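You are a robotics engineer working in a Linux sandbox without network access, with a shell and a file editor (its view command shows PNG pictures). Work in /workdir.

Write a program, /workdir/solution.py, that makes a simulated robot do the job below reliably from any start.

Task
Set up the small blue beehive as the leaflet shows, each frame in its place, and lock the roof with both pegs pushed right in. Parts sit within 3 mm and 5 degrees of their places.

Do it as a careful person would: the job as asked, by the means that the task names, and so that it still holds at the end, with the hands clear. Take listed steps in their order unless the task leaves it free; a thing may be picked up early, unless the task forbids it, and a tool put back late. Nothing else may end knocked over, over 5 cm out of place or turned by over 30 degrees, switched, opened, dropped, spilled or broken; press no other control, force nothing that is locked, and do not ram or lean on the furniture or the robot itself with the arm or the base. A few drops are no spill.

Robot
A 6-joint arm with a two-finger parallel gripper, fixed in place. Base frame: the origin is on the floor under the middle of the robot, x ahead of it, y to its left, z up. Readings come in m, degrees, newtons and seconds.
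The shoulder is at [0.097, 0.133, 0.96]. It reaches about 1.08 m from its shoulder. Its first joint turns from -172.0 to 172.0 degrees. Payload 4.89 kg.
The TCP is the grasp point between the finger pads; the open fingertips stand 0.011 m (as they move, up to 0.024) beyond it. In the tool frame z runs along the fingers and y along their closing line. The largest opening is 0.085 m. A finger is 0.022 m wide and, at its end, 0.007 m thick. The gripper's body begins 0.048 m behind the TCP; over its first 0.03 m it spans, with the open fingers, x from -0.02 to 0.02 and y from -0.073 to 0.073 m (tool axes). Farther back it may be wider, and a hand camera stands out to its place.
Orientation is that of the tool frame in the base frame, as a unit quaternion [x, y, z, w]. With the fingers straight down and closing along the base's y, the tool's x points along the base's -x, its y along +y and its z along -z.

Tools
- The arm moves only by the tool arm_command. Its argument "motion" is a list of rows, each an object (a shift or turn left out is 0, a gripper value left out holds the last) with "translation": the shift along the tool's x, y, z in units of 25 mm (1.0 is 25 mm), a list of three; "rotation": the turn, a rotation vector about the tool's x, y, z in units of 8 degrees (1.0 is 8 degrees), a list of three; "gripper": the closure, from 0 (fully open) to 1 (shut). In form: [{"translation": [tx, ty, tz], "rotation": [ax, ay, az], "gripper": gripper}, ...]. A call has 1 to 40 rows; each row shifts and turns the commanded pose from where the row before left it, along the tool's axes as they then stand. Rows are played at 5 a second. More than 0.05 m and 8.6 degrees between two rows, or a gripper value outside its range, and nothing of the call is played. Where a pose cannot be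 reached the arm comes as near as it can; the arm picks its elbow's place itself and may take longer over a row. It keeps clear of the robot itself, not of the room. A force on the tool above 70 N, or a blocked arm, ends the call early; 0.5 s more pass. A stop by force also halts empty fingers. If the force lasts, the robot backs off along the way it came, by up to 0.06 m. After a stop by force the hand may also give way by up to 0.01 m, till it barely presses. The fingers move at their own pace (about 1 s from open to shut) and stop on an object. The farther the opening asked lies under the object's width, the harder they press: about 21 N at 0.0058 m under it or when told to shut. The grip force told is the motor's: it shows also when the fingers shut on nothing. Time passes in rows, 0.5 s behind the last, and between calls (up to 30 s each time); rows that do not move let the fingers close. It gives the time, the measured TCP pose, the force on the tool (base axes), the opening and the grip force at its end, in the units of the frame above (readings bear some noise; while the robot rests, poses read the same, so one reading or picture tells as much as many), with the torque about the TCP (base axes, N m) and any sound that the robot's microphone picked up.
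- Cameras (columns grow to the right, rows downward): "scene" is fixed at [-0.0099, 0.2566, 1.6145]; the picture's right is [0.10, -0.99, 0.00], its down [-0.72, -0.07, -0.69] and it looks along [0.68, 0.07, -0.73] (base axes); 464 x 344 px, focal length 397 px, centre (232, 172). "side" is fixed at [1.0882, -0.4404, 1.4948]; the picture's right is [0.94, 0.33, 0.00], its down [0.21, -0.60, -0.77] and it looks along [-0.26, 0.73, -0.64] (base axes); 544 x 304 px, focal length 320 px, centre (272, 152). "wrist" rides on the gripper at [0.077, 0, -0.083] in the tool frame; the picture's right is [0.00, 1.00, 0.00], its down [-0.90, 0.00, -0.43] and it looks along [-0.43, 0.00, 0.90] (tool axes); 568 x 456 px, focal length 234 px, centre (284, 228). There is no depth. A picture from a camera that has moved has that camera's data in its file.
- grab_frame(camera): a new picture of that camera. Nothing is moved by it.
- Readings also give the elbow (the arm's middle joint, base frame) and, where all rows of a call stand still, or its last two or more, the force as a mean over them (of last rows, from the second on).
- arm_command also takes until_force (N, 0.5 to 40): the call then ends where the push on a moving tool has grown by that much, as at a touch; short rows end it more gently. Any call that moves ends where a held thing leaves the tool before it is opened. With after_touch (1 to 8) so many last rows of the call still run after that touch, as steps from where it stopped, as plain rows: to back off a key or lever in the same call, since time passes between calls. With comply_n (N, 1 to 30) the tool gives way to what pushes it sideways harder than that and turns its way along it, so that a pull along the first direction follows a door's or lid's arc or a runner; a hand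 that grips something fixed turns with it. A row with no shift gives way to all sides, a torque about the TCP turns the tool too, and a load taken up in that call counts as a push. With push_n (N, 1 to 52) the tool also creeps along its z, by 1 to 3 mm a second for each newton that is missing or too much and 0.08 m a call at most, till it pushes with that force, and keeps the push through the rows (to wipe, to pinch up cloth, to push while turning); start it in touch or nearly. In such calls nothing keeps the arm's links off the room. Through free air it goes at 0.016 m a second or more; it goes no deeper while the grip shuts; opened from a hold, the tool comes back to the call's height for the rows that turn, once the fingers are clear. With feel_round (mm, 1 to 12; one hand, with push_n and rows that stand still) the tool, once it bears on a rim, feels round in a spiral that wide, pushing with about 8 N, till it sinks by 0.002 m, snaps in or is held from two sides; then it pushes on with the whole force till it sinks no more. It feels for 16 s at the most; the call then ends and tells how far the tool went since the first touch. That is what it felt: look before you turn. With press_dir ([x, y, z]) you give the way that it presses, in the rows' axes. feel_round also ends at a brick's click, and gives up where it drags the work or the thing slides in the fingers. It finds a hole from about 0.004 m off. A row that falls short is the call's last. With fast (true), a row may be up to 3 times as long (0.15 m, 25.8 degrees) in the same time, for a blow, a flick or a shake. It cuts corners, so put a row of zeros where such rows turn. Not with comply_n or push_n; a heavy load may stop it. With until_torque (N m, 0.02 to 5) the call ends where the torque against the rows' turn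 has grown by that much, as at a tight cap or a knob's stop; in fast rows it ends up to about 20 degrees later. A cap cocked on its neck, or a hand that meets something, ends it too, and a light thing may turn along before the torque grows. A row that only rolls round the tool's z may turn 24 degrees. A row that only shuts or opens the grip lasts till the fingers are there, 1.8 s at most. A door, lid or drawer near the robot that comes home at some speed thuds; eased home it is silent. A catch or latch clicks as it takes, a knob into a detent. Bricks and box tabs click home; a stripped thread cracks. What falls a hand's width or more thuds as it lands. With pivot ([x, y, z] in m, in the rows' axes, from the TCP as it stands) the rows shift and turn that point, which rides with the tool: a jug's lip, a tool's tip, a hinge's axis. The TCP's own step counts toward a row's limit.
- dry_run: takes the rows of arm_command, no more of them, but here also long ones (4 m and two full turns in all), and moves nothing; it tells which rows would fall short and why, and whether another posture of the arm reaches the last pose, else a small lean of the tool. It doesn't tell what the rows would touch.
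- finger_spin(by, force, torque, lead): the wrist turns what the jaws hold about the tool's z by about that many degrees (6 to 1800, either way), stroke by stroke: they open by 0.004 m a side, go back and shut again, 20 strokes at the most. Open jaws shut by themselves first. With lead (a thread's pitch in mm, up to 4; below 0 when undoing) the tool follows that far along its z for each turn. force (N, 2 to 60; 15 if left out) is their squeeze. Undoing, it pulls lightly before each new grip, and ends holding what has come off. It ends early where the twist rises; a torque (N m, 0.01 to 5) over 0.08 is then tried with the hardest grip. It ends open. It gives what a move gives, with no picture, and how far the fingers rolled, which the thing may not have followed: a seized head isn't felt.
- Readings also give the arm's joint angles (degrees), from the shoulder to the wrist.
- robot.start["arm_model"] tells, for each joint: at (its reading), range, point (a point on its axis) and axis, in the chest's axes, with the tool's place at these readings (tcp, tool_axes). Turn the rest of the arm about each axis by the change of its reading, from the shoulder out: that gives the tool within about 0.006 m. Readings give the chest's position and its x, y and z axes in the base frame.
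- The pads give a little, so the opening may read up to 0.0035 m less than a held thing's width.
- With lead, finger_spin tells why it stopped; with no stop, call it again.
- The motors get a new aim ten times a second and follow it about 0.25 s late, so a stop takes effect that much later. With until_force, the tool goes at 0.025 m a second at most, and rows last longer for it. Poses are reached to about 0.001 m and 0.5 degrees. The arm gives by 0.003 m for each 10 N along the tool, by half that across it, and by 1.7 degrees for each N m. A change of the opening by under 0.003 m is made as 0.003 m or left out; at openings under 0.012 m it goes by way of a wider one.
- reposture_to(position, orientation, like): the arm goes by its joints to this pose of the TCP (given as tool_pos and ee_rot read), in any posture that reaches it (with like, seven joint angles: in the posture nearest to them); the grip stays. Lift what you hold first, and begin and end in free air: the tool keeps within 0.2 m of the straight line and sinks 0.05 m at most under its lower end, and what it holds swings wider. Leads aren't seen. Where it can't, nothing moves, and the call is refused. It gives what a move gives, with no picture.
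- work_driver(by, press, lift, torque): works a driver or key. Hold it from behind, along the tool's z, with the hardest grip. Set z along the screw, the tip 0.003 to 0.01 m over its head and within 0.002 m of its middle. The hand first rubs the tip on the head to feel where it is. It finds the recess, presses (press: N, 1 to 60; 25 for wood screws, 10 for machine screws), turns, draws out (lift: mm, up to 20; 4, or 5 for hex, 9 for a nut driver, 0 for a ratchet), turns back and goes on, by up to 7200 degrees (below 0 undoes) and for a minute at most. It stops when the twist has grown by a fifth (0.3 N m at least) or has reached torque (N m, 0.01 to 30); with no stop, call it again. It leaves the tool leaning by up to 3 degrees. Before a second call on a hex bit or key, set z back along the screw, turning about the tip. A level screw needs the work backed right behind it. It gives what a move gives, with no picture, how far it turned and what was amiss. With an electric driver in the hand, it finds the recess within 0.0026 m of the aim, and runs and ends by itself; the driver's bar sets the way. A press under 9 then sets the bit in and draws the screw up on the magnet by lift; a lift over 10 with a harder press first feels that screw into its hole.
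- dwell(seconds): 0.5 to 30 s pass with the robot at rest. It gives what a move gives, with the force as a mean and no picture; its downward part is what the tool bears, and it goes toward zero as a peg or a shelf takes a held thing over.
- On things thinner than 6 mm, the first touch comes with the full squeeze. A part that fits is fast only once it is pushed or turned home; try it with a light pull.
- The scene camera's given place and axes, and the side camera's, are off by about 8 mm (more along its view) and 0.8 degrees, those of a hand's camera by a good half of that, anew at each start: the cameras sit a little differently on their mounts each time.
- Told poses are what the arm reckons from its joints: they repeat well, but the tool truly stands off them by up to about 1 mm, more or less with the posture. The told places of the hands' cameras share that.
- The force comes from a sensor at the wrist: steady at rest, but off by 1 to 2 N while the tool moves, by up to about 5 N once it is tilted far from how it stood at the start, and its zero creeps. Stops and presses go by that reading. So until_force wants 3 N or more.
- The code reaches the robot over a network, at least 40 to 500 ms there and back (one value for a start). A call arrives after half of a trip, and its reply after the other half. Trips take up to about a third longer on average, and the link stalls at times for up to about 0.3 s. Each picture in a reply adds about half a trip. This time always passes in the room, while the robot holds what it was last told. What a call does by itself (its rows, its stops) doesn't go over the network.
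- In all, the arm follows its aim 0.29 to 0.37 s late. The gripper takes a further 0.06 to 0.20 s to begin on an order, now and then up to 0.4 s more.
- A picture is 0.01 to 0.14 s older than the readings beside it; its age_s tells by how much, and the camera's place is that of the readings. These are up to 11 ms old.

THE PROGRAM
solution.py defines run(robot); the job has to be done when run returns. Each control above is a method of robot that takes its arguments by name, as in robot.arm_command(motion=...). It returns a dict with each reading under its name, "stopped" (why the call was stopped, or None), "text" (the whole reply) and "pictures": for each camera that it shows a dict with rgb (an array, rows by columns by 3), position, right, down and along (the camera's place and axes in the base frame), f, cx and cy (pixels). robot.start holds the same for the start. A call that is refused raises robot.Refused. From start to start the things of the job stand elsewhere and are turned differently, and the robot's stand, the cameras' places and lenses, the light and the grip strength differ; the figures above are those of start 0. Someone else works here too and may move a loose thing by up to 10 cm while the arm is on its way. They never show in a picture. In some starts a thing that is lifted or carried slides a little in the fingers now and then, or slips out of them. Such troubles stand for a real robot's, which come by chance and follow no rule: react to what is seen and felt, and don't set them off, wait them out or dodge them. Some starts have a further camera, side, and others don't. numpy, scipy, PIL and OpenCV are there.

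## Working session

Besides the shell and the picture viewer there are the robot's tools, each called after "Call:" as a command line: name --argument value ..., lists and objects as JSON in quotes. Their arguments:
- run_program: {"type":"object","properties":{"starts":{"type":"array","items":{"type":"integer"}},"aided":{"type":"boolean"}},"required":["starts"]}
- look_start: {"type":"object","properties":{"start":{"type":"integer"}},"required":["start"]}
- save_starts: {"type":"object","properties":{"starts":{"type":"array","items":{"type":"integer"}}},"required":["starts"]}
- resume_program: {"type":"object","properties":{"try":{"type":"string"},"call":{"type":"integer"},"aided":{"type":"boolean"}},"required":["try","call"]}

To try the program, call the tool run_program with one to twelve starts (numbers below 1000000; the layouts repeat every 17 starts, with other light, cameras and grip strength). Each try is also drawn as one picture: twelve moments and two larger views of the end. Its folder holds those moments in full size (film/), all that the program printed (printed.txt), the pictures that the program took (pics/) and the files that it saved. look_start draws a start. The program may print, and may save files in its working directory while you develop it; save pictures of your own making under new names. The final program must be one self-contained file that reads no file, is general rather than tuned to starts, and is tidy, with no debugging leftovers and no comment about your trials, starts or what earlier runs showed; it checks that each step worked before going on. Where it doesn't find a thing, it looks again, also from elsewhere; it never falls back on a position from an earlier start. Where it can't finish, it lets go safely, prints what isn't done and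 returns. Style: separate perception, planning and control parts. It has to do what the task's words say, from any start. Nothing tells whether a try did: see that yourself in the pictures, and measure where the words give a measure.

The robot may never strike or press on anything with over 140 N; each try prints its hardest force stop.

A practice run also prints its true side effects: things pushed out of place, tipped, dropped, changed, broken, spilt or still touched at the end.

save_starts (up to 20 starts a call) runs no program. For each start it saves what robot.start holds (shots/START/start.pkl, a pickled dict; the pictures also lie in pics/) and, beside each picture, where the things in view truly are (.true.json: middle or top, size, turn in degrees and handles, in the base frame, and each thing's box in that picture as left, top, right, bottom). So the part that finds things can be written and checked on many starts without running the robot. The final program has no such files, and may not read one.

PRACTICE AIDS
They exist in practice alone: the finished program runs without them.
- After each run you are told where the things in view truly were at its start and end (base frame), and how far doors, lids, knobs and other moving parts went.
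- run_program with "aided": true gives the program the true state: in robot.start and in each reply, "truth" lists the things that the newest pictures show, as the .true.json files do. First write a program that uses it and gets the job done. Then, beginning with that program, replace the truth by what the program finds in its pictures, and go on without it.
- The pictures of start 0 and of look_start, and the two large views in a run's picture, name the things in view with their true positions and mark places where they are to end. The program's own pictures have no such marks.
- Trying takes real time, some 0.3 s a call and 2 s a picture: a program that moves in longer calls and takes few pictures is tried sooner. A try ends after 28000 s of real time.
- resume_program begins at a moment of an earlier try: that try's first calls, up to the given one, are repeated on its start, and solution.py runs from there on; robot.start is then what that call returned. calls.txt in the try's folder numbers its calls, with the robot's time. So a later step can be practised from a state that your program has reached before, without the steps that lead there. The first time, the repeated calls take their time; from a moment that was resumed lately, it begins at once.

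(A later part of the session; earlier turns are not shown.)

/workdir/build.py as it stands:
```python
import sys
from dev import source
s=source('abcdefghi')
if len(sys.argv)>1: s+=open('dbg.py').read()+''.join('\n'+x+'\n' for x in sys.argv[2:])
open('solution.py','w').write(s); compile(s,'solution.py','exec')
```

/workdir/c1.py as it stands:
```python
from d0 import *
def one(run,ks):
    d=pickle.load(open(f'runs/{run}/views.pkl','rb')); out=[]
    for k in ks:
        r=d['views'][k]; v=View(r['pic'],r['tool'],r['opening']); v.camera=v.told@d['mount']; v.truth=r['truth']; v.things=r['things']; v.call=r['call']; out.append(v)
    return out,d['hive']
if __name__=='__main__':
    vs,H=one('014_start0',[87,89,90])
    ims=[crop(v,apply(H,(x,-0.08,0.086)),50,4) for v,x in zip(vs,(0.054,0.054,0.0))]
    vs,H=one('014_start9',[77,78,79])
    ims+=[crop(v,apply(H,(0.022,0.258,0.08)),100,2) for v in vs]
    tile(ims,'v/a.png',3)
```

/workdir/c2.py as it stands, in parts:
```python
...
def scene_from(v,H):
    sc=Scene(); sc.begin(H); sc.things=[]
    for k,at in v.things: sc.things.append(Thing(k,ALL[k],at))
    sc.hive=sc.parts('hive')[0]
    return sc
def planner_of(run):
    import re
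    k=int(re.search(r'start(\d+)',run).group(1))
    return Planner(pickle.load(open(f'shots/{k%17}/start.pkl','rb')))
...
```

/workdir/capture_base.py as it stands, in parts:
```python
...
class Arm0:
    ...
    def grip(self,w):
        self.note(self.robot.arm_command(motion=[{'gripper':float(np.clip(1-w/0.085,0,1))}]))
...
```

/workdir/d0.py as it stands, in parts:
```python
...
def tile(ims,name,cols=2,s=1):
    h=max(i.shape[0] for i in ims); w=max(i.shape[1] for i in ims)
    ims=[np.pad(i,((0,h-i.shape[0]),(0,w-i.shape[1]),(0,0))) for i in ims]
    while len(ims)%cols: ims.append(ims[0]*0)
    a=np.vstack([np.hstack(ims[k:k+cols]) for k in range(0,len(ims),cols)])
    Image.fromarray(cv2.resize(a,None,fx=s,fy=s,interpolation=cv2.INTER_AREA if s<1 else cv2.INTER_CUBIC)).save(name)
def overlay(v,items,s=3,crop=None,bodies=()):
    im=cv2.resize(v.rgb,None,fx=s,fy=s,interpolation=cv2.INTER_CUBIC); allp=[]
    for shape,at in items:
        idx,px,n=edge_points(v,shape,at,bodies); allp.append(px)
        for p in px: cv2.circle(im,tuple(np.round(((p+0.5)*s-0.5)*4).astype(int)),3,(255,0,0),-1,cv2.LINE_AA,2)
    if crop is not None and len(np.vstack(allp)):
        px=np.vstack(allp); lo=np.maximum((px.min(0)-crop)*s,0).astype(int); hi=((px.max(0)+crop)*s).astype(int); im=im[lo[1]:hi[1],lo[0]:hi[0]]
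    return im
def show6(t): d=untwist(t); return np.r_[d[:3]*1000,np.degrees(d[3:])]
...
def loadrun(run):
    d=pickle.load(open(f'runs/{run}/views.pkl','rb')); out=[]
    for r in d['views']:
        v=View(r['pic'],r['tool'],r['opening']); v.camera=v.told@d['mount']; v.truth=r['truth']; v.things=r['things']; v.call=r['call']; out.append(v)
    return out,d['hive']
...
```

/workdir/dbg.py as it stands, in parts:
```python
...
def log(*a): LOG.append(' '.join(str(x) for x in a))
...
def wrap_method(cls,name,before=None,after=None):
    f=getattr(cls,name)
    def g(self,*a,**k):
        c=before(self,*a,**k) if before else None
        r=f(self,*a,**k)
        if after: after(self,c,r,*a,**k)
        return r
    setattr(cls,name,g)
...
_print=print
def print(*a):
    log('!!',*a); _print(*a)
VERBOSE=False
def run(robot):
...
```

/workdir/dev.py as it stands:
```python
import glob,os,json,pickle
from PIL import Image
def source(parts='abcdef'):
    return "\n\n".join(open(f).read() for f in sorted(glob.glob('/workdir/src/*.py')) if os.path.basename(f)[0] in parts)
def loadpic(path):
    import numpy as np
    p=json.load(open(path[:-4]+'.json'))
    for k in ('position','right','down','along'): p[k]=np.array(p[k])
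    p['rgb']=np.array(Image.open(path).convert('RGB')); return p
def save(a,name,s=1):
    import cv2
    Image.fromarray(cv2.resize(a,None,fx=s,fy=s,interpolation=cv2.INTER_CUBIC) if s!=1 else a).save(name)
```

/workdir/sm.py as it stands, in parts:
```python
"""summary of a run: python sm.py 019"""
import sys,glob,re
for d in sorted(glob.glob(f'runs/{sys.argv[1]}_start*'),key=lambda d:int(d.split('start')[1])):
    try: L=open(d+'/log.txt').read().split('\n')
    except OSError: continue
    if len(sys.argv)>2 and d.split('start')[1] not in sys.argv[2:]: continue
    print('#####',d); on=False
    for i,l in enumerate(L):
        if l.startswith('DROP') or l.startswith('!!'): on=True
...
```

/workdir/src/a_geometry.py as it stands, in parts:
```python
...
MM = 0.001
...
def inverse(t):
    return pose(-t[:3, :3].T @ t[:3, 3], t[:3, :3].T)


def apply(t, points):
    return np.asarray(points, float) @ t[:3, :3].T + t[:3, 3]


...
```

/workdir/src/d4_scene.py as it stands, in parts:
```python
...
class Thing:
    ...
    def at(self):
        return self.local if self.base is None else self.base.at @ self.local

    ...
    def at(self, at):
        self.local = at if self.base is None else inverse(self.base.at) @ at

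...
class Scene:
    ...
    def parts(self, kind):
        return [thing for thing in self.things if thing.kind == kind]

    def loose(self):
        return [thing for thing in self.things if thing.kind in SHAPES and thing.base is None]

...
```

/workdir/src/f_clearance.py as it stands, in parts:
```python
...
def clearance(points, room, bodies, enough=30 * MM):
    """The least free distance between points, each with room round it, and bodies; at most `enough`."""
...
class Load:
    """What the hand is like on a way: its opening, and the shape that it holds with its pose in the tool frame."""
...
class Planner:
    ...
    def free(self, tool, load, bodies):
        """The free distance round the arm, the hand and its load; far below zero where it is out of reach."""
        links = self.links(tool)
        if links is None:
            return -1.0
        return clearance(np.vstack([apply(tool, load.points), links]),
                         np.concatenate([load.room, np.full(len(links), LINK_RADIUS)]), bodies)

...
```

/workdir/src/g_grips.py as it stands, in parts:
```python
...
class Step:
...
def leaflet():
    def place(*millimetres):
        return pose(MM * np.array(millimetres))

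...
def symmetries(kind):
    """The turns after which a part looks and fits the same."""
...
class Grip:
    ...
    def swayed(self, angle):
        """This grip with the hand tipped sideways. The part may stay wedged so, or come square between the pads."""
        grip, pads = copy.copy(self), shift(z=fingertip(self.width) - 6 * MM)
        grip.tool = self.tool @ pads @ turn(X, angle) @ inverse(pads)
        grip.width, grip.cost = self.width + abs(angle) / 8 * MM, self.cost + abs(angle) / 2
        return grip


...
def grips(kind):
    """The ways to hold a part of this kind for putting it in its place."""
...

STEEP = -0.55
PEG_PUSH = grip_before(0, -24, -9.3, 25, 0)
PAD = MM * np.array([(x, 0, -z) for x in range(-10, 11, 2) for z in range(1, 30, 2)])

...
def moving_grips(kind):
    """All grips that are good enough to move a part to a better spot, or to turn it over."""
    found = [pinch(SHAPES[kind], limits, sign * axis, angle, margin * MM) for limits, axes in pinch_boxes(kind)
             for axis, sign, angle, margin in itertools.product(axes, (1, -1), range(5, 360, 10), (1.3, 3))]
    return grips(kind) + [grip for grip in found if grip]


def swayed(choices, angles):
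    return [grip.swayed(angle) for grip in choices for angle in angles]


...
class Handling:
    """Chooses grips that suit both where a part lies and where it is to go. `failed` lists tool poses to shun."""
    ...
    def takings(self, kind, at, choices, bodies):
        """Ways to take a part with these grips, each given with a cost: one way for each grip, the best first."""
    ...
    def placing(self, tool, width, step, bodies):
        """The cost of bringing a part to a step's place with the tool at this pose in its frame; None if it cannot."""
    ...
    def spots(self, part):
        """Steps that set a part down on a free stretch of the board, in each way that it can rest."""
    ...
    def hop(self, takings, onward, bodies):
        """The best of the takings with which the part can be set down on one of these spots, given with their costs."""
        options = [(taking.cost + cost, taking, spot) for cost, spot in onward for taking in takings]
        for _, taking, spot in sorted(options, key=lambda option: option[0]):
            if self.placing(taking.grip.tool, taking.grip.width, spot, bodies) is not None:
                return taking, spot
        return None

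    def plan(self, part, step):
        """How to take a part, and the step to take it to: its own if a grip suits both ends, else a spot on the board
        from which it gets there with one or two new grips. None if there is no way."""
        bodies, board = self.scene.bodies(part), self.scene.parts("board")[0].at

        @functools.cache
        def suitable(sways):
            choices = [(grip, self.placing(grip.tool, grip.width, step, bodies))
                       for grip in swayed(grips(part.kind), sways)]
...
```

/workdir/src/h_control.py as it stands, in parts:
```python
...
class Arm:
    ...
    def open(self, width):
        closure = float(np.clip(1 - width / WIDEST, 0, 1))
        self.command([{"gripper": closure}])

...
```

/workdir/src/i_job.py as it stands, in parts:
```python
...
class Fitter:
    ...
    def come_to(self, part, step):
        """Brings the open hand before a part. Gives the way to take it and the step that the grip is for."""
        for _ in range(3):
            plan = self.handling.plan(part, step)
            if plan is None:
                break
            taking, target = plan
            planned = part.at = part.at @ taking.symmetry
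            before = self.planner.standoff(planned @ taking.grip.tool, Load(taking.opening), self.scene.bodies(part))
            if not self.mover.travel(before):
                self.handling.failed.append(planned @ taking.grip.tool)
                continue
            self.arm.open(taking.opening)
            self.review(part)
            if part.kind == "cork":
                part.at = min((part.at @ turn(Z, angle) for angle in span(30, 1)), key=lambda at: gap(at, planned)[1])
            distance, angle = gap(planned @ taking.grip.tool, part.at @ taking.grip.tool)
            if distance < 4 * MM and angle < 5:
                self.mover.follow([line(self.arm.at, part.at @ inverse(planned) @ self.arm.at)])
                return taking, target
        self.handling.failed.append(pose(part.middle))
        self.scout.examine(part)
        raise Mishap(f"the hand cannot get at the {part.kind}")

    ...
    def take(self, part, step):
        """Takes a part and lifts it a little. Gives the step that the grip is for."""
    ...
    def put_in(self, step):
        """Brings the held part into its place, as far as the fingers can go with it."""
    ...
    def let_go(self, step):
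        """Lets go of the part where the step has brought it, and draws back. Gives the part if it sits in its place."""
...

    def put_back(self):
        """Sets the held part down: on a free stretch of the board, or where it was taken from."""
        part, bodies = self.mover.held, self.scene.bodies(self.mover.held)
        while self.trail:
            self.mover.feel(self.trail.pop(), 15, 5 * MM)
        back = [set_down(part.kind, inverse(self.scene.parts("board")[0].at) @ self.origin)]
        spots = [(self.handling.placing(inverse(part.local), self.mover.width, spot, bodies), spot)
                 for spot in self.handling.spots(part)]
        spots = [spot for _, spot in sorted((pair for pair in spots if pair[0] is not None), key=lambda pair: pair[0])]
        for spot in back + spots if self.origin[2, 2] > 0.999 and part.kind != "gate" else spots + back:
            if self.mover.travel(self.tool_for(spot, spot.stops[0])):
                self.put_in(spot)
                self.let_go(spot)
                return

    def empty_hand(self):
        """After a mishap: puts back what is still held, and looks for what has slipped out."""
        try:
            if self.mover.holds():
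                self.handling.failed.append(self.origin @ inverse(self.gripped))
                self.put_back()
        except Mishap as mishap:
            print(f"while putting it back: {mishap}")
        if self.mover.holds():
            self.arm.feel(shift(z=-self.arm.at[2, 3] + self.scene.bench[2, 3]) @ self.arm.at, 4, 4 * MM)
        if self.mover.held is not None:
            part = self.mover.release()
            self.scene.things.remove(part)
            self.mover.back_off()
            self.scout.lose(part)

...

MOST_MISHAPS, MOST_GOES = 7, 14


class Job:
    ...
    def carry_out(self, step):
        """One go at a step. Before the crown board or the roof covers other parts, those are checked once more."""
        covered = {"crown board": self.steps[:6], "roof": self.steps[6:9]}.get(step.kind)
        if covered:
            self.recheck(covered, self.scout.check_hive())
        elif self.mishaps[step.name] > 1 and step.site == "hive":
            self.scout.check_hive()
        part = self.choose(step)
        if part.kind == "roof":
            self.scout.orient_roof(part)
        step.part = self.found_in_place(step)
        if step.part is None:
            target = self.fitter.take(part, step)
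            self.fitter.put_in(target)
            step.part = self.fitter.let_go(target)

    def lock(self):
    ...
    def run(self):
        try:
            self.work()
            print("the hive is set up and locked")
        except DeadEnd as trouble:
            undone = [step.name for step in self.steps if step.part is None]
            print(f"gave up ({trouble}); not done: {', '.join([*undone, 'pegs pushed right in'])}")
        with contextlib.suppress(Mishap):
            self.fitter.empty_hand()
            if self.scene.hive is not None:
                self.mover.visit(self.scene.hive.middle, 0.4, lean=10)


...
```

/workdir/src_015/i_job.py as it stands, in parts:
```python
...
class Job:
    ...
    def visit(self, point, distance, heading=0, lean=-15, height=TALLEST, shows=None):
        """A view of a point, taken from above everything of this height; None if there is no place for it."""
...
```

```bash
cd /workdir && ls runs/020_start62/film runs/020_start62/pics | head -40; cat d0.py | head -60; cat c2.py; sed -n 1,62p runs/020_start62/log.txt | cut -c1-260 | grep -n "found\|plan" 
```

```text
runs/020_start62/film:
00_0s.png
01_24s.png
02_54s.png
03_90s.png
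04_120s.png
05_145s.png
06_199s.png
07_240s.png
08_315s.png
09_382s.png
10_478s.png
11_557s.png

runs/020_start62/pics:
000_scene.json
000_scene.png
000_side.json
000_side.png
000_wrist.json
000_wrist.png
002_wrist.json
002_wrist.png
005_wrist.json
005_wrist.png
007_wrist.json
007_wrist.png
010_wrist.json
010_wrist.png
013_wrist.json
013_wrist.png
015_wrist.json
015_wrist.png
018_wrist.json
018_wrist.png
021_wrist.json
021_wrist.png
023_wrist.json
023_wrist.png
026_wrist.json
import numpy as np, pickle, cv2, time, json, glob
from dev import *
exec(source('abcdefghi'))
np.set_printoptions(precision=2,suppress=True,linewidth=160)
def load(run):
    d=pickle.load(open(f'runs/{run}/views.pkl','rb')); out=[]
    for r in d['views']:
        v=View(r['pic'],r['tool'],r['opening']); v.camera=v.told@d['mount']; v.tag=r['tag']; v.truth=r['truth']; out.append(v)
    return out,d['hive']
def tile(ims,name,cols=2,s=1):
    h=max(i.shape[0] for i in ims); w=max(i.shape[1] for i in ims)
    ims=[np.pad(i,((0,h-i.shape[0]),(0,w-i.shape[1]),(0,0))) for i in ims]
    while len(ims)%cols: ims.append(ims[0]*0)
    a=np.vstack([np.hstack(ims[k:k+cols]) for k in range(0,len(ims),cols)])
    Image.fromarray(cv2.resize(a,None,fx=s,fy=s,interpolation=cv2.INTER_AREA if s<1 else cv2.INTER_CUBIC)).save(name)
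def overlay(v,items,s=3,crop=None,bodies=()):
    im=cv2.resize(v.rgb,None,fx=s,fy=s,interpolation=cv2.INTER_CUBIC); allp=[]
    for shape,at in items:
        idx,px,n=edge_points(v,shape,at,bodies); allp.append(px)
        for p in px: cv2.circle(im,tuple(np.round(((p+0.5)*s-0.5)*4).astype(int)),3,(255,0,0),-1,cv2.LINE_AA,2)
    if crop is not None and len(np.vstack(allp)):
        px=np.vstack(allp); lo=np.maximum((px.min(0)-crop)*s,0).astype(int); hi=((px.max(0)+crop)*s).astype(int); im=im[lo[1]:hi[1],lo[0]:hi[0]]
    return im
def show6(t): d=untwist(t); return np.r_[d[:3]*1000,np.degrees(d[3:])]
RUNS=[f'009_start{k}' for k in (0,2,3,5,6,9,11,14,16)]
NAMES={'red-marked honey frame':'honey','pale wax frame':'wax','frame feeder':'feeder','entrance gate':'gate','crown board':'crown','queen cage':'cage','cork bung':'cork','hive roof':'roof','roof peg':'peg','hive body':'hive'}
def truth_pose(o):
    n=NAMES.get(o['name']); c=flat_pose(*o['centre'],o['yaw'])
    if n in('honey','wax','feeder'): return c@shift(z=0.0425)
    if n=='gate': return c@shift(z=-0.026)
    if n=='crown': return c@shift(z=-0.0145)
    if n=='cage': return c@turn(Y,o['tilt'])@shift(z=-0.027)
    if n=='cork': return c@shift(z=-0.0115)
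    if n=='roof': return c@shift(z=-0.059)
    if n=='peg': return c@shift(y=0.0015)
    if n=='hive': return c@shift(0,0.0165,-0.058)
def truths(vs):
    d={}
    for v in vs:
        for o in v.truth or []:
            if o['name'] in NAMES: d[(o['name'],tuple(o['centre']))]=o
    return [(NAMES[o['name']],truth_pose(o),o) for o in d.values()]
def loadrun(run):
    d=pickle.load(open(f'runs/{run}/views.pkl','rb')); out=[]
    for r in d['views']:
        v=View(r['pic'],r['tool'],r['opening']); v.camera=v.told@d['mount']; v.truth=r['truth']; v.things=r['things']; v.call=r['call']; out.append(v)
    return out,d['hive']
ALL=dict(SHAPES,hive=HIVE,board=BOARD,rack=RACK,holder=HOLDER)
def edge_report(shape,items,reach=2.5):
    acc={}
    for v,at,bodies in items:
        idx,px,n=edge_points(v,shape,at,bodies)
        if len(idx)<3: continue
        e=shape.edges[idx]; miss,clear=nearest_edges(v,px,n,e,reach); cr=crowded(px,n,e)
        terms=motion_terms(v,apply(at,shape.points[idx]),n)@at[:3,:3]*MM
        for k in np.unique(e):
            m=(e==k)&(clear>0.4)&~cr
            if m.sum()>=2: acc.setdefault(k,[]).append((terms[m],miss[m]))
    for k,l in sorted(acc.items()):
        if shape.kinds[shape.edges==k][0]==2: continue
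from c1 import *
def scene_from(v,H):
    sc=Scene(); sc.begin(H); sc.things=[]
    for k,at in v.things: sc.things.append(Thing(k,ALL[k],at))
    sc.hive=sc.parts('hive')[0]
    return sc
def planner_of(run):
    import re
    k=int(re.search(r'start(\d+)',run).group(1))
    return Planner(pickle.load(open(f'shots/{k%17}/start.pkl','rb')))
if __name__=='__main__':
    vs,H=one('018_start33',[77]); v=vs[0]; sc=scene_from(v,H); pl=planner_of('018_start33')
    for d in (0,10,20,25,40,70):
        tool=v.tool@shift(z=d*MM)
        print(d,[(t.kind,round(1000*pl.free(tool,Load(0.03),[(t.shape.solids,t.at)]),1)) for t in sc.things if pl.free(tool,Load(0.03),[(t.shape.solids,t.at)])<0.029], apply(inverse(H),tool[:3,3])*1000, (inverse(H)@tool)[:3,2],(inverse(H)@tool)[:3,0])
    ims=[v.rgb]
    vs,H=one('018_start32',[90]); v=vs[0]
    ims.append(overlay(v,[(SHAPES['peg'],at) for k,at in v.things if k=='peg'],1))
    tile(ims,'v/a.png',2)
1:   found [('roof', '[292.0 72.1 0.6 0.1 0.0 -178.1]'), ('crown board', '[-284.9 -117.7 -0.4 -0.2 0.0 -176.7]'), ('feeder', '[-275.1 29.6 96.9 0.0 -0.0 0.0]'), ('honey frame', '[-321.0 30.3 97.0 0.0 0.0 -0.0]'), ('honey frame', '[-229.0 30.0 97.1 0.0 -0.0 0.2]'
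3:   plan gate in its guides z1.0 cost 0.1 w48 open62 at [297.8 -140.9 -0.1 -0.0 0.0 -0.0]
21:   plan honey frame in slot 1 z1.0 cost 3.0 w22 open36 at [-229.0 30.0 97.1 0.0 -0.0 0.2]
38:   plan honey frame in slot 1 z1.0 cost 3.0 w22 open36 at [-238.1 26.3 99.5 -25.3 4.2 -175.8]
58:   plan None
62:   plan None
```

```bash
cd /workdir && cat > q1.py <<'E'
from c2 import *
vs,H=loadrun('020_start62')
print([(k,show6(inverse(H)@at)) for k,at in vs[46].things if 'frame' in k or k in('feeder','rack')])
tile([overlay(vs[i],[(ALL[k],at) for k,at in vs[i].things if 'frame' in k or k=='feeder'],2) for i in (45,46,47,24)],'v/a.png',2,0.7)
E
python q1.py
```

```text
[('honey frame', array([-321.39,   30.5 ,   96.74,   -0.01,    0.  ,    0.31])), ('wax frame', array([-183.04,   29.64,   97.19,    0.03,   -0.  ,   -0.09])), ('wax frame', array([-366.9 ,   29.53,   97.06,   -0.03,    0.05, -179.9 ])), ('rack', array([-275.07,   30.14,    0.03,    0.08,    0.04,    0.01])), ('feeder', array([-288.96,   28.99,   99.78,   -2.95,    2.04,   -6.27])), ('honey frame', array([-72.57,   0.13, 110.37,   0.1 ,  -0.18,  -0.04]))]
```

View /workdir/v/a.png

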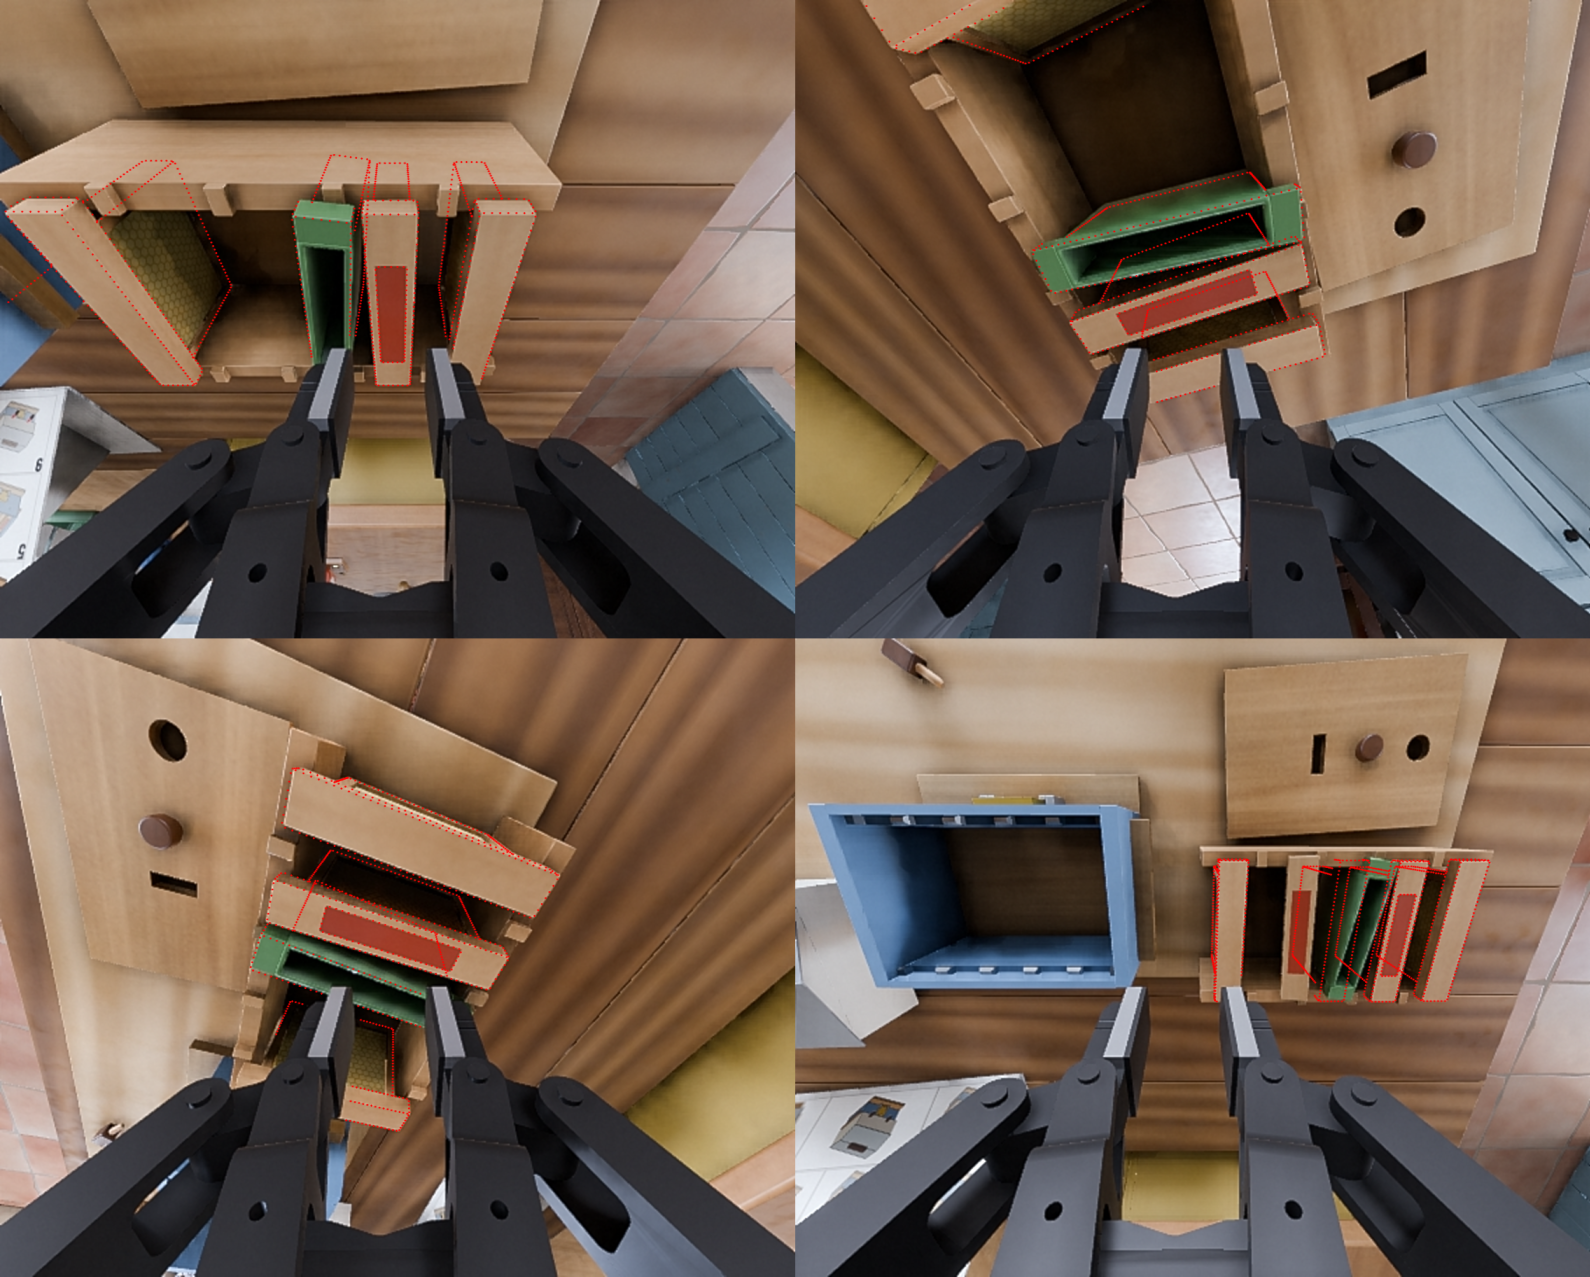

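```bash
cd /workdir && cat > q2.py <<'E'
from c2 import *
vs,H=loadrun('020_start62')
v=vs[48]; sc=scene_from(v,H); pl=planner_of('020_start62'); h=Handling(pl,sc)
print([t.kind for t in sc.things])
part=[t for t in sc.parts('honey frame')][0]
bodies=sc.bodies(part)
t=time.time()
tk=list(h.takings(part.kind,part.at,[(g,0) for g in moving_grips(part.kind)],bodies)); print(len(tk),time.time()-t)
for k in tk[:10]: print(show6(k.symmetry@k.grip.tool),k.opening,k.cost)
sp=h.spots(part); print(len(sp))
for g in grips(part.kind):
  for s in symmetries(part.kind):
    tool=part.at@s@g.tool
    print([ (t.kind,round(1000*pl.free(tool,Load(0.028),[(t.shape.solids,t.at)]),1)) for t in sc.things if t is not part and pl.free(tool,Load(0.028),[(t.shape.solids,t.at)])<0.005])
f=sc.parts('feeder')[0]
print(h.plan(f,leaflet()[5]))
tk=list(h.takings(f.kind,f.at,[(g,0) for g in moving_grips(f.kind)],sc.bodies(f))); print(len(tk))
for k in tk[:10]: print(show6(k.symmetry@k.grip.tool),k.opening,k.cost)
E
python q2.py; sed -n 1,169p src/b_shapes.py
```

```text
['hive', 'board', 'roof', 'crown board', 'honey frame', 'wax frame', 'wax frame', 'gate', 'queen cage', 'cork', 'peg', 'peg', 'rack', 'holder', 'feeder', 'honey frame']
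0 1.804516077041626
16
[('feeder', np.float64(-4.2))]
[('feeder', np.float64(-4.2))]
[('feeder', np.float64(-3.7))]
[('feeder', np.float64(-3.1))]
(<d0.Taking object at 0x7f592bd0f460>, <d0.Step object at 0x7f593bf1b890>)
0
# ======================================================================================
# Shapes
# ======================================================================================

def rectangle(x, y, z, middle=0.0):
    return np.array([(middle - x, -y, z), (middle + x, -y, z), (middle + x, y, z), (middle - x, y, z)], float)


def hive_shape():
    """Origin under the middle of the rim; x to the right and y to the back, as seen from the entrance."""
    shape = Shape(3)
    for side in (-1, 1):
        shape.solids += [box((side * 90, side * 102), (-67, 67), (12, 116)),
                         box((-102, 102), (side * 61, side * 67), (12, 116)),
                         box((-102, 102), (side * 55, side * 67), (12, 98))]
        shape.edge((-102, side * 67, 116), (102, side * 67, 116), Z, side * Y, tag="rim")
        shape.edge((side * 102, -67, 116), (side * 102, 67, 116), Z, side * X, tag="rim")
        shape.edge((-90, side * 61, 116), (90, side * 61, 116), Z, -side * Y, tag="inside")
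        shape.edge((side * 90, -61, 116), (side * 90, 61, 116), Z, -side * X, tag="inside")
        shape.edge((-82, side * 55, 98), (82, side * 55, 98), Z, -side * Y, tag="inside")
        for end in (-1, 1):
            shape.edge((side * 102, end * 67, 12), (side * 102, end * 67, 116), side * X, end * Y, tag="corner")
            for x in (12, 24, 48, 60):
                shape.edge((side * x, end * 55, 98), (side * x, end * 55, 103), -end * Y, -end * Y, tag="inside")
        shape.edge((side * 33, -67, 12), (side * 102, -67, 12), -Y, Z, Shape.CONCAVE, "foot")
        shape.ring((side * 54, -67, 86), -Y, 4.5, tag="hole")
        shape.solids += [box((side * 25.3, side * 32), (-80, -67), (12, 40)),
                         box((side * 19, side * 32), (-80, -77), (12, 40))]
        shape.edge((side * 32, -80, 12), (side * 32, -80, 39.5), -Y, side * X, tag="guide")
        shape.edge((side * 19, -80, 12), (side * 19, -80, 39.5), -Y, -side * X, tag="guide")
        shape.edge((side * 32, -80, 40), (side * 32, -67, 40), Z, side * X, tag="guide")
        shape.edge((side * 19, -80, 12), (side * 32, -80, 12), -Y, Z, Shape.CONCAVE, "guide")
        shape.block(sorted((side * 102, side * 118)), (-50, 50), (56, 68), skip=("+-"[side > 0] + "x",), tag="wood")
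    shape.block((-102, 102), (-100, 67), (0, 12), skip=("+y", "-z"), tag="wood")
    return shape.finish()


def frame_shape(kind):
    """Origin in the middle of the top; y along the top bar."""
    shape = Shape(3)
    if kind == "feeder":
        shape.block((-11, 11), (-60, 60), (-12, 0), skip=("-z",), tag="bar")
        shape.block((-11, 11), (-48, 48), (-85, -12), skip=("+z",), tag="body")
        shape.outline(rectangle(8, 45, -1), Z, "mark")
    else:
        shape.block((-11, 11), (-60, 60), (-12, 0), tag="bar")
        shape.block((-9, 9), (-48, 48), (-85, -12), skip=("+z",), tag="body")
    if kind == "honey":
        shape.outline(rectangle(7, 35, 0), Z, "mark")
    return shape.finish()


def rack_shape():
    """The rack that the frames come in. Origin under its middle; x along the row of frames."""
    shape = Shape(4)
    for side in (-1, 1):
        shape.block((-115, 115), sorted((side * 55, side * 67)), (0, 85), skip=("-z",))
        shape.solids.append(box((-75, 75), (side * 55, side * 67), (85, 90)))
    return shape.finish()


def board_shape():
    """The board that the kit is laid out on. Origin in the middle of its top."""
    shape = Shape(8)
    shape.block((-420, 420), (-165, 165), (-12, 0), skip=("-z",))
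    return shape.finish()


def gate_shape():
    shape = Shape(2)
    shape.block((-24, 24), (-4, 4), (0, 52), tag="plate")
    for side, x in itertools.product((-1, 1), (-11, 0, 11)):
        corners = np.array([(x + dx, 4 * side, z) for dx, z in ((-3, 2), (3, 2), (3, 10), (-3, 10))])
        shape.outline(corners, side * Y, "hole", Shape.FINE)
    return shape.finish()


def holder_shape():
    """The stand that the gate comes in, in the gate's frame. It also has a socket for the queen cage."""
    shape = Shape(3)
    shape.block((-29, 71), (-26, 26), (0, 22), skip=("-z", "+x"))
    shape.solids = [box((-29, 71), (-26, -4.5), (0, 22)), box((-29, 71), (4.5, 26), (0, 22)),
                    box((-29, -25), (-26, 26), (0, 22)), box((25, 71), (-26, 26), (0, 22))]
    shape.block((71, 106), (-26, 26), (0, 40), skip=("-z",))
    shape.outline(rectangle(6, 16.2, 40, 89), Z, "socket")
    return shape.finish()


def crown_shape():
    shape = Shape(2.5)
    shape.block((-102, 102), (-67, 67), (5, 11), skip=("-z",), tag="board")
    shape.outline(rectangle(6, 16, 11, -18), Z, "slot")
    shape.ring((72, 0, 11), Z, 10.5, tag="hole")
    shape.rod((23, 0, 17.5), (23, 0, 28.5), 10, (9.7, 9.7), "knob")
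    shape.solids += [box((17, 29), (-6, 6), (11, 18)), box((-89, 89), (-60, 60), (0, 5))]
    return shape.finish()


def cork_shape():
    shape = Shape(2)
    shape.rod((0, 0, 9), (0, 0, 23), 14, (13.8, 13), "head")
    shape.rod((0, 0, 0), (0, 0, 9), 9.3, (8.5, None), "stub")
    return shape.finish()


def cork_section():
    """The outline that the cork shows from above when it lies on its side."""
    shape = Shape(2)
    shape.solids = cork_shape().solids
    shape.outline(np.array([(x * side, 0, z) for side in (1, -1)
                            for x, z in ((8.5, 0), (9.3, 9), (14, 9), (14, 23))[::side]]), Y)
    return shape.finish()


def cage_shape():
    shape = Shape(2)
    shape.block((-8, 8), (-18, 18), (40, 54), tag="head", inset=0.8)
    shape.block((-5, 5), (-15, 15), (0, 40), skip=("+z",), tag="body")
    return shape.finish()


def peg_shape():
    """Origin on the axis, where the pin leaves the head; y along the pin."""
    shape = Shape(1.5)
    shape.block((-8, 8), (-24, 0), (-8, 8), tag="head", inset=1.5)
    shape.rod((0, 0, 0), (0, 18, 0), 3.7, (None, None), "pin")
    shape.ring((0, 21, 0), Y, 2, True, "pin")
    shape.solids.append(box((-2, 2), (18, 21), (-2, 2)))
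    return shape.finish()


def roof_shape():
    shape = Shape(4)
    shape.block((-110, 110), (-75, 75), (0, 78), skip=("+z",), tag="wall")
    shape.solids.append(Solid(MM * np.array([(x, y, z) for x in (-114, 114)
                                             for y, z in ((-81, 78), (81, 78), (0, 100))])))
    for side in (-1, 1):
        slope = (0, side * 22, 81)
        shape.edge((-114, side * 81, 78), (114, side * 81, 78), slope, -Z, tag="top")
        for end in (-1, 1):
            shape.edge((end * 114, side * 81, 78), (end * 114, 0, 100), slope, end * X, tag="top")
        shape.ring((side * 54, -75, 11), -Y, 4.5, tag="front")
    shape.ring((0, -75, 50), -Y, 18, tag="front")
    shape.block((-50, 50), (-8, 8), (98, 118), tag="handle", inset=1.5)
    return shape.finish()


WIDEST = 0.085


def fingertip(opening):
    """How far the fingertips stand beyond the TCP."""
    return -0.0329 + np.sqrt(0.0571 ** 2 - (opening / 2 - 0.006) ** 2)


@functools.cache
def hand_solids(millimetres):
    """The gripper at an opening, in the tool frame: pad, bracket and two links for each finger, then the palm."""
    half, tip = millimetres / 2, fingertip(millimetres * MM) / MM
    solids = []
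    for side in (-1, 1):
        for corners in (
                [(11, half, tip), (11, half + 7, tip), (11, half, tip - 38), (11, half + 7, tip - 38)],
                [(7.5, half + 7, tip - 5), (7.5, half + 14, tip - 7), (7.5, half + 7, tip - 45), (7.5, half + 15, tip - 45)],
                [(20, half + 2, tip - 46), (20, half + 7, tip - 41), (20, half + 14, tip - 45), (20, 5, -80), (20, 20, -84)],
                [(14, half + 7, tip - 45), (14, half + 25, tip - 44), (14, half + 31, tip - 52), (14, 20, -88),
                 (14, 56 + 0.4 * half, -88)]):
            solids.append(Solid(MM * np.array([(sign * x, side * y, z) for x, y, z in corners for sign in (-1, 1)])))
    return solids + [box((-30, 30), (-22, 22), (-90, -62))]
```

```bash
cd /workdir && python - <<'E'
p='src/g_grips.py'; s=open(p).read()
s=s.replace('''STEEP = -0.55
''','''STEEP = -0.55
SWAYS = [(0,), (6, -6, 12, -12)]
''')
old=s[s.index('    def plan(self, part, step):'):]
new='''    def movings(self, part, at, sways=(0,)):
        """All ways to take a part that has this pose, with grips that are good enough to move it."""
        choices = [(grip, 0) for grip in swayed(moving_grips(part.kind), sways)]
        return list(self.takings(part.kind, at, choices, self.scene.bodies(part)))

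    def plan(self, part, step):
        """How to take a part, and the step to take it to: its own if a grip suits both ends, else a spot on the board
        from which it gets there with one or two new grips. None if there is no way."""
        bodies, board = self.scene.bodies(part), self.scene.parts("board")[0].at

        @functools.cache
        def suitable(sways):
            choices = [(grip, self.placing(grip.tool, grip.width, step, bodies))
                       for grip in swayed(grips(part.kind), sways)]
            return [(grip, cost) for grip, cost in choices if cost is not None]

        def direct(at, sways=(0,)):
            return next(self.takings(part.kind, at, suitable(sways), bodies), None)

        for sways in SWAYS:
            if taking := direct(part.at, sways):
                return taking, step
            takings, spots = self.movings(part, part.at, sways), self.spots(part)
            last = [(taking.cost, spot) for spot in spots if (taking := direct(board @ spot.place))]
            if found := self.hop(takings, last, bodies):
                return found
            for spot in spots:
                found = self.hop(takings, [(0, spot)], bodies)
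                if found and self.hop(self.movings(part, board @ spot.place), last, bodies):
                    return found
        return None

    def plan_aside(self, part):
        """How to take a part that is in the way, and a spot on the board for it, if possible upright; or None."""
        spots = [(10 * (1 - spot.place[2, 2]), spot) for spot in self.spots(part)]
        plans = (self.hop(self.movings(part, part.at, sways), spots, self.scene.bodies(part)) for sways in SWAYS)
        return next(filter(None, plans), None)

    def blocker(self, part, step):
        """A loose part that lies so near to this one that the hand cannot get at it, and can be moved; or None."""
        surface = apply(part.at, part.shape.surface)
        near = [other for other in self.scene.loose()
                if other is not part and clearance(surface, 0, [(other.shape.solids, other.at)]) < 18 * MM]
        if near and self.plan(part, step) is None:
            return next(filter(self.plan_aside, near), None)
        return None
'''
s=s.replace(old,new); open(p,'w').write(s)

p='src/i_job.py'; s=open(p).read()
s=s.replace('''        """Brings the open hand before a part. Gives the way to take it and the step that the grip is for."""
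        for _ in range(3):
            plan = self.handling.plan(part, step)
''','''        """Brings the open hand before a part. Gives the way to take it and the step that the grip is for."""
        for _ in range(3):
            plan = self.handling.plan(part, step) if step else self.handling.plan_aside(part)
''')
s=s.replace('''    def put_back(self):
''','''    def move(self, part, step):
        """Takes a part towards a step's place, or without a step out of the way. Gives it once it sits in its place."""
        target = self.take(part, step)
        self.put_in(target)
        return self.let_go(target)

    def put_back(self):
''')
s=s.replace('''        if step.part is None:
            target = self.fitter.take(part, step)
            self.fitter.put_in(target)
            step.part = self.fitter.let_go(target)
''','''        if step.part is not None:
            return
        if blocker := self.fitter.handling.blocker(part, step):
            self.fitter.move(blocker, None)
        else:
            step.part = self.fitter.move(part, step)
''')
s=s.replace('''MOST_MISHAPS, MOST_GOES = 7, 14
''','''MOST_MISHAPS, MOST_GOES = 7, 14
SETBACKS = (Mishap, ValueError, LookupError, cv2.error)  # the others: views that show too little to work with
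''')
s=s.replace('''            except Mishap as mishap:
                print(f"{name}: {mishap}")
''','''            except SETBACKS as setback:
                print(f"{name}: {setback}")
''')
s=s.replace('''        with contextlib.suppress(Mishap):
            self.fitter.empty_hand()
            if self.scene.hive is not None:
                self.mover.visit(self.scene.hive.middle, 0.4, lean=10)
''','''        with contextlib.suppress(*SETBACKS):
            self.fitter.empty_hand()
            if self.scene.hive is not None:
                self.mover.visit(self.scene.hive.middle, 0.4, lean=10)
''')
open(p,'w').write(s)
p='dbg.py'; s=open(p).read()
s=s.replace("""def print(*a):
    log('!!',*a); _print(*a)
""","""import sys
def print(*a):
    log('!!',*a); _print(*a)
    e=sys.exc_info()[1]
    if e is not None and not isinstance(e,(Mishap,DeadEnd)): log(traceback.format_exc()); _print('EXC',traceback.format_exc()[-700:])
wrap_method(Handling,'blocker',after=lambda self,c,r,part,step: log('   blocker',r.kind) if r else None)
""")
open(p,'w').write(s)
E
cat > q2.py <<'E'
from c2 import *
vs,H=loadrun('020_start62')
v=vs[48]; sc=scene_from(v,H); pl=planner_of('020_start62'); h=Handling(pl,sc)
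part=[t for t in sc.parts('honey frame')][0]
t=time.time(); b=h.blocker(part,leaflet()[2]); print(b and b.kind,time.time()-t)
k,sp=h.plan_aside(b); print(show6(k.symmetry@k.grip.tool),k.opening,k.cost,show6(sp.place),time.time()-t)
E
python q2.py; grep -n "grab_frame\|arm_command" runs/020_start62/calls.txt | wc -l; sed -n 56,60p runs/020_start62/log.txt
```

```text
feeder 17.146965742111206
[   3.74   -0.     15.59  120.95 -120.95  -12.71] 0.0375 6.030548160293175 [ 180. -110.   85.    0.    0.    0.] 25.299701929092407
192
   let_go True off=[-0.4 0.0 0.4 0.1 -0.2 -0.1]
== honey frame in slot 4 #106 t=260
   plan None
   refit honey frame v[42, 43, 44] True d=[-0.4 0.2 -0.2 -0.0 -0.0 0.4] 0.91/613 0.89/615 0.41/390 0.41/389 0.90/592 0.90/592
!! honey frame in slot 4: the hand cannot get at the honey frame
```

```bash
cd /workdir && python build.py d "DROPSTEPS=range(12); NDROPS=3; MAXROW=24" "$(cat drop0.py)" && python g1.py 2>&1 | tail -5
```

```text
12 | gat 0.1 | hon 3.0 | hon 0.0 | wax 0.6 | wax 0.6 | fee 3.0 | cro 0.0 | cor 0.0 | que 0.0 | roo 0.1 | peg 0.7 | peg 0.1 1.0s
13 | gat 0.1 | hon 3.0 | hon 0.0 | wax 0.6 | wax 0.6 | fee 3.0 | cro 0.7 | cor 0.0 | que 0.0 | roo 0.3 | peg 0.1 | peg 0.1 1.0s
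14 | gat 0.1 | hon 3.0 | hon 0.0 | wax 0.6 | wax 0.6 | fee 3.0 | cro 0.0 | cor 0.0 | que 0.1 | roo 0.8 | peg 0.1 | peg 0.1 1.0s
15 | gat 0.1 | hon 3.0 | hon 0.0 | wax 0.6 | wax 0.6 | fee 3.0 | cro 0.0 | cor 0.0 | que 0.0 | roo 0.9 | peg 2.7 | peg 0.2 1.2s
16 | gat 0.1 | hon 3.0 | hon 0.0 | wax 0.6 | wax 0.6 | fee 3.0 | cro 0.0 | cor 0.0 | que 0.0 | roo 5.3 | peg 0.7 >60,z1.0 w16 0.1 | peg 0.1 4.0s
```

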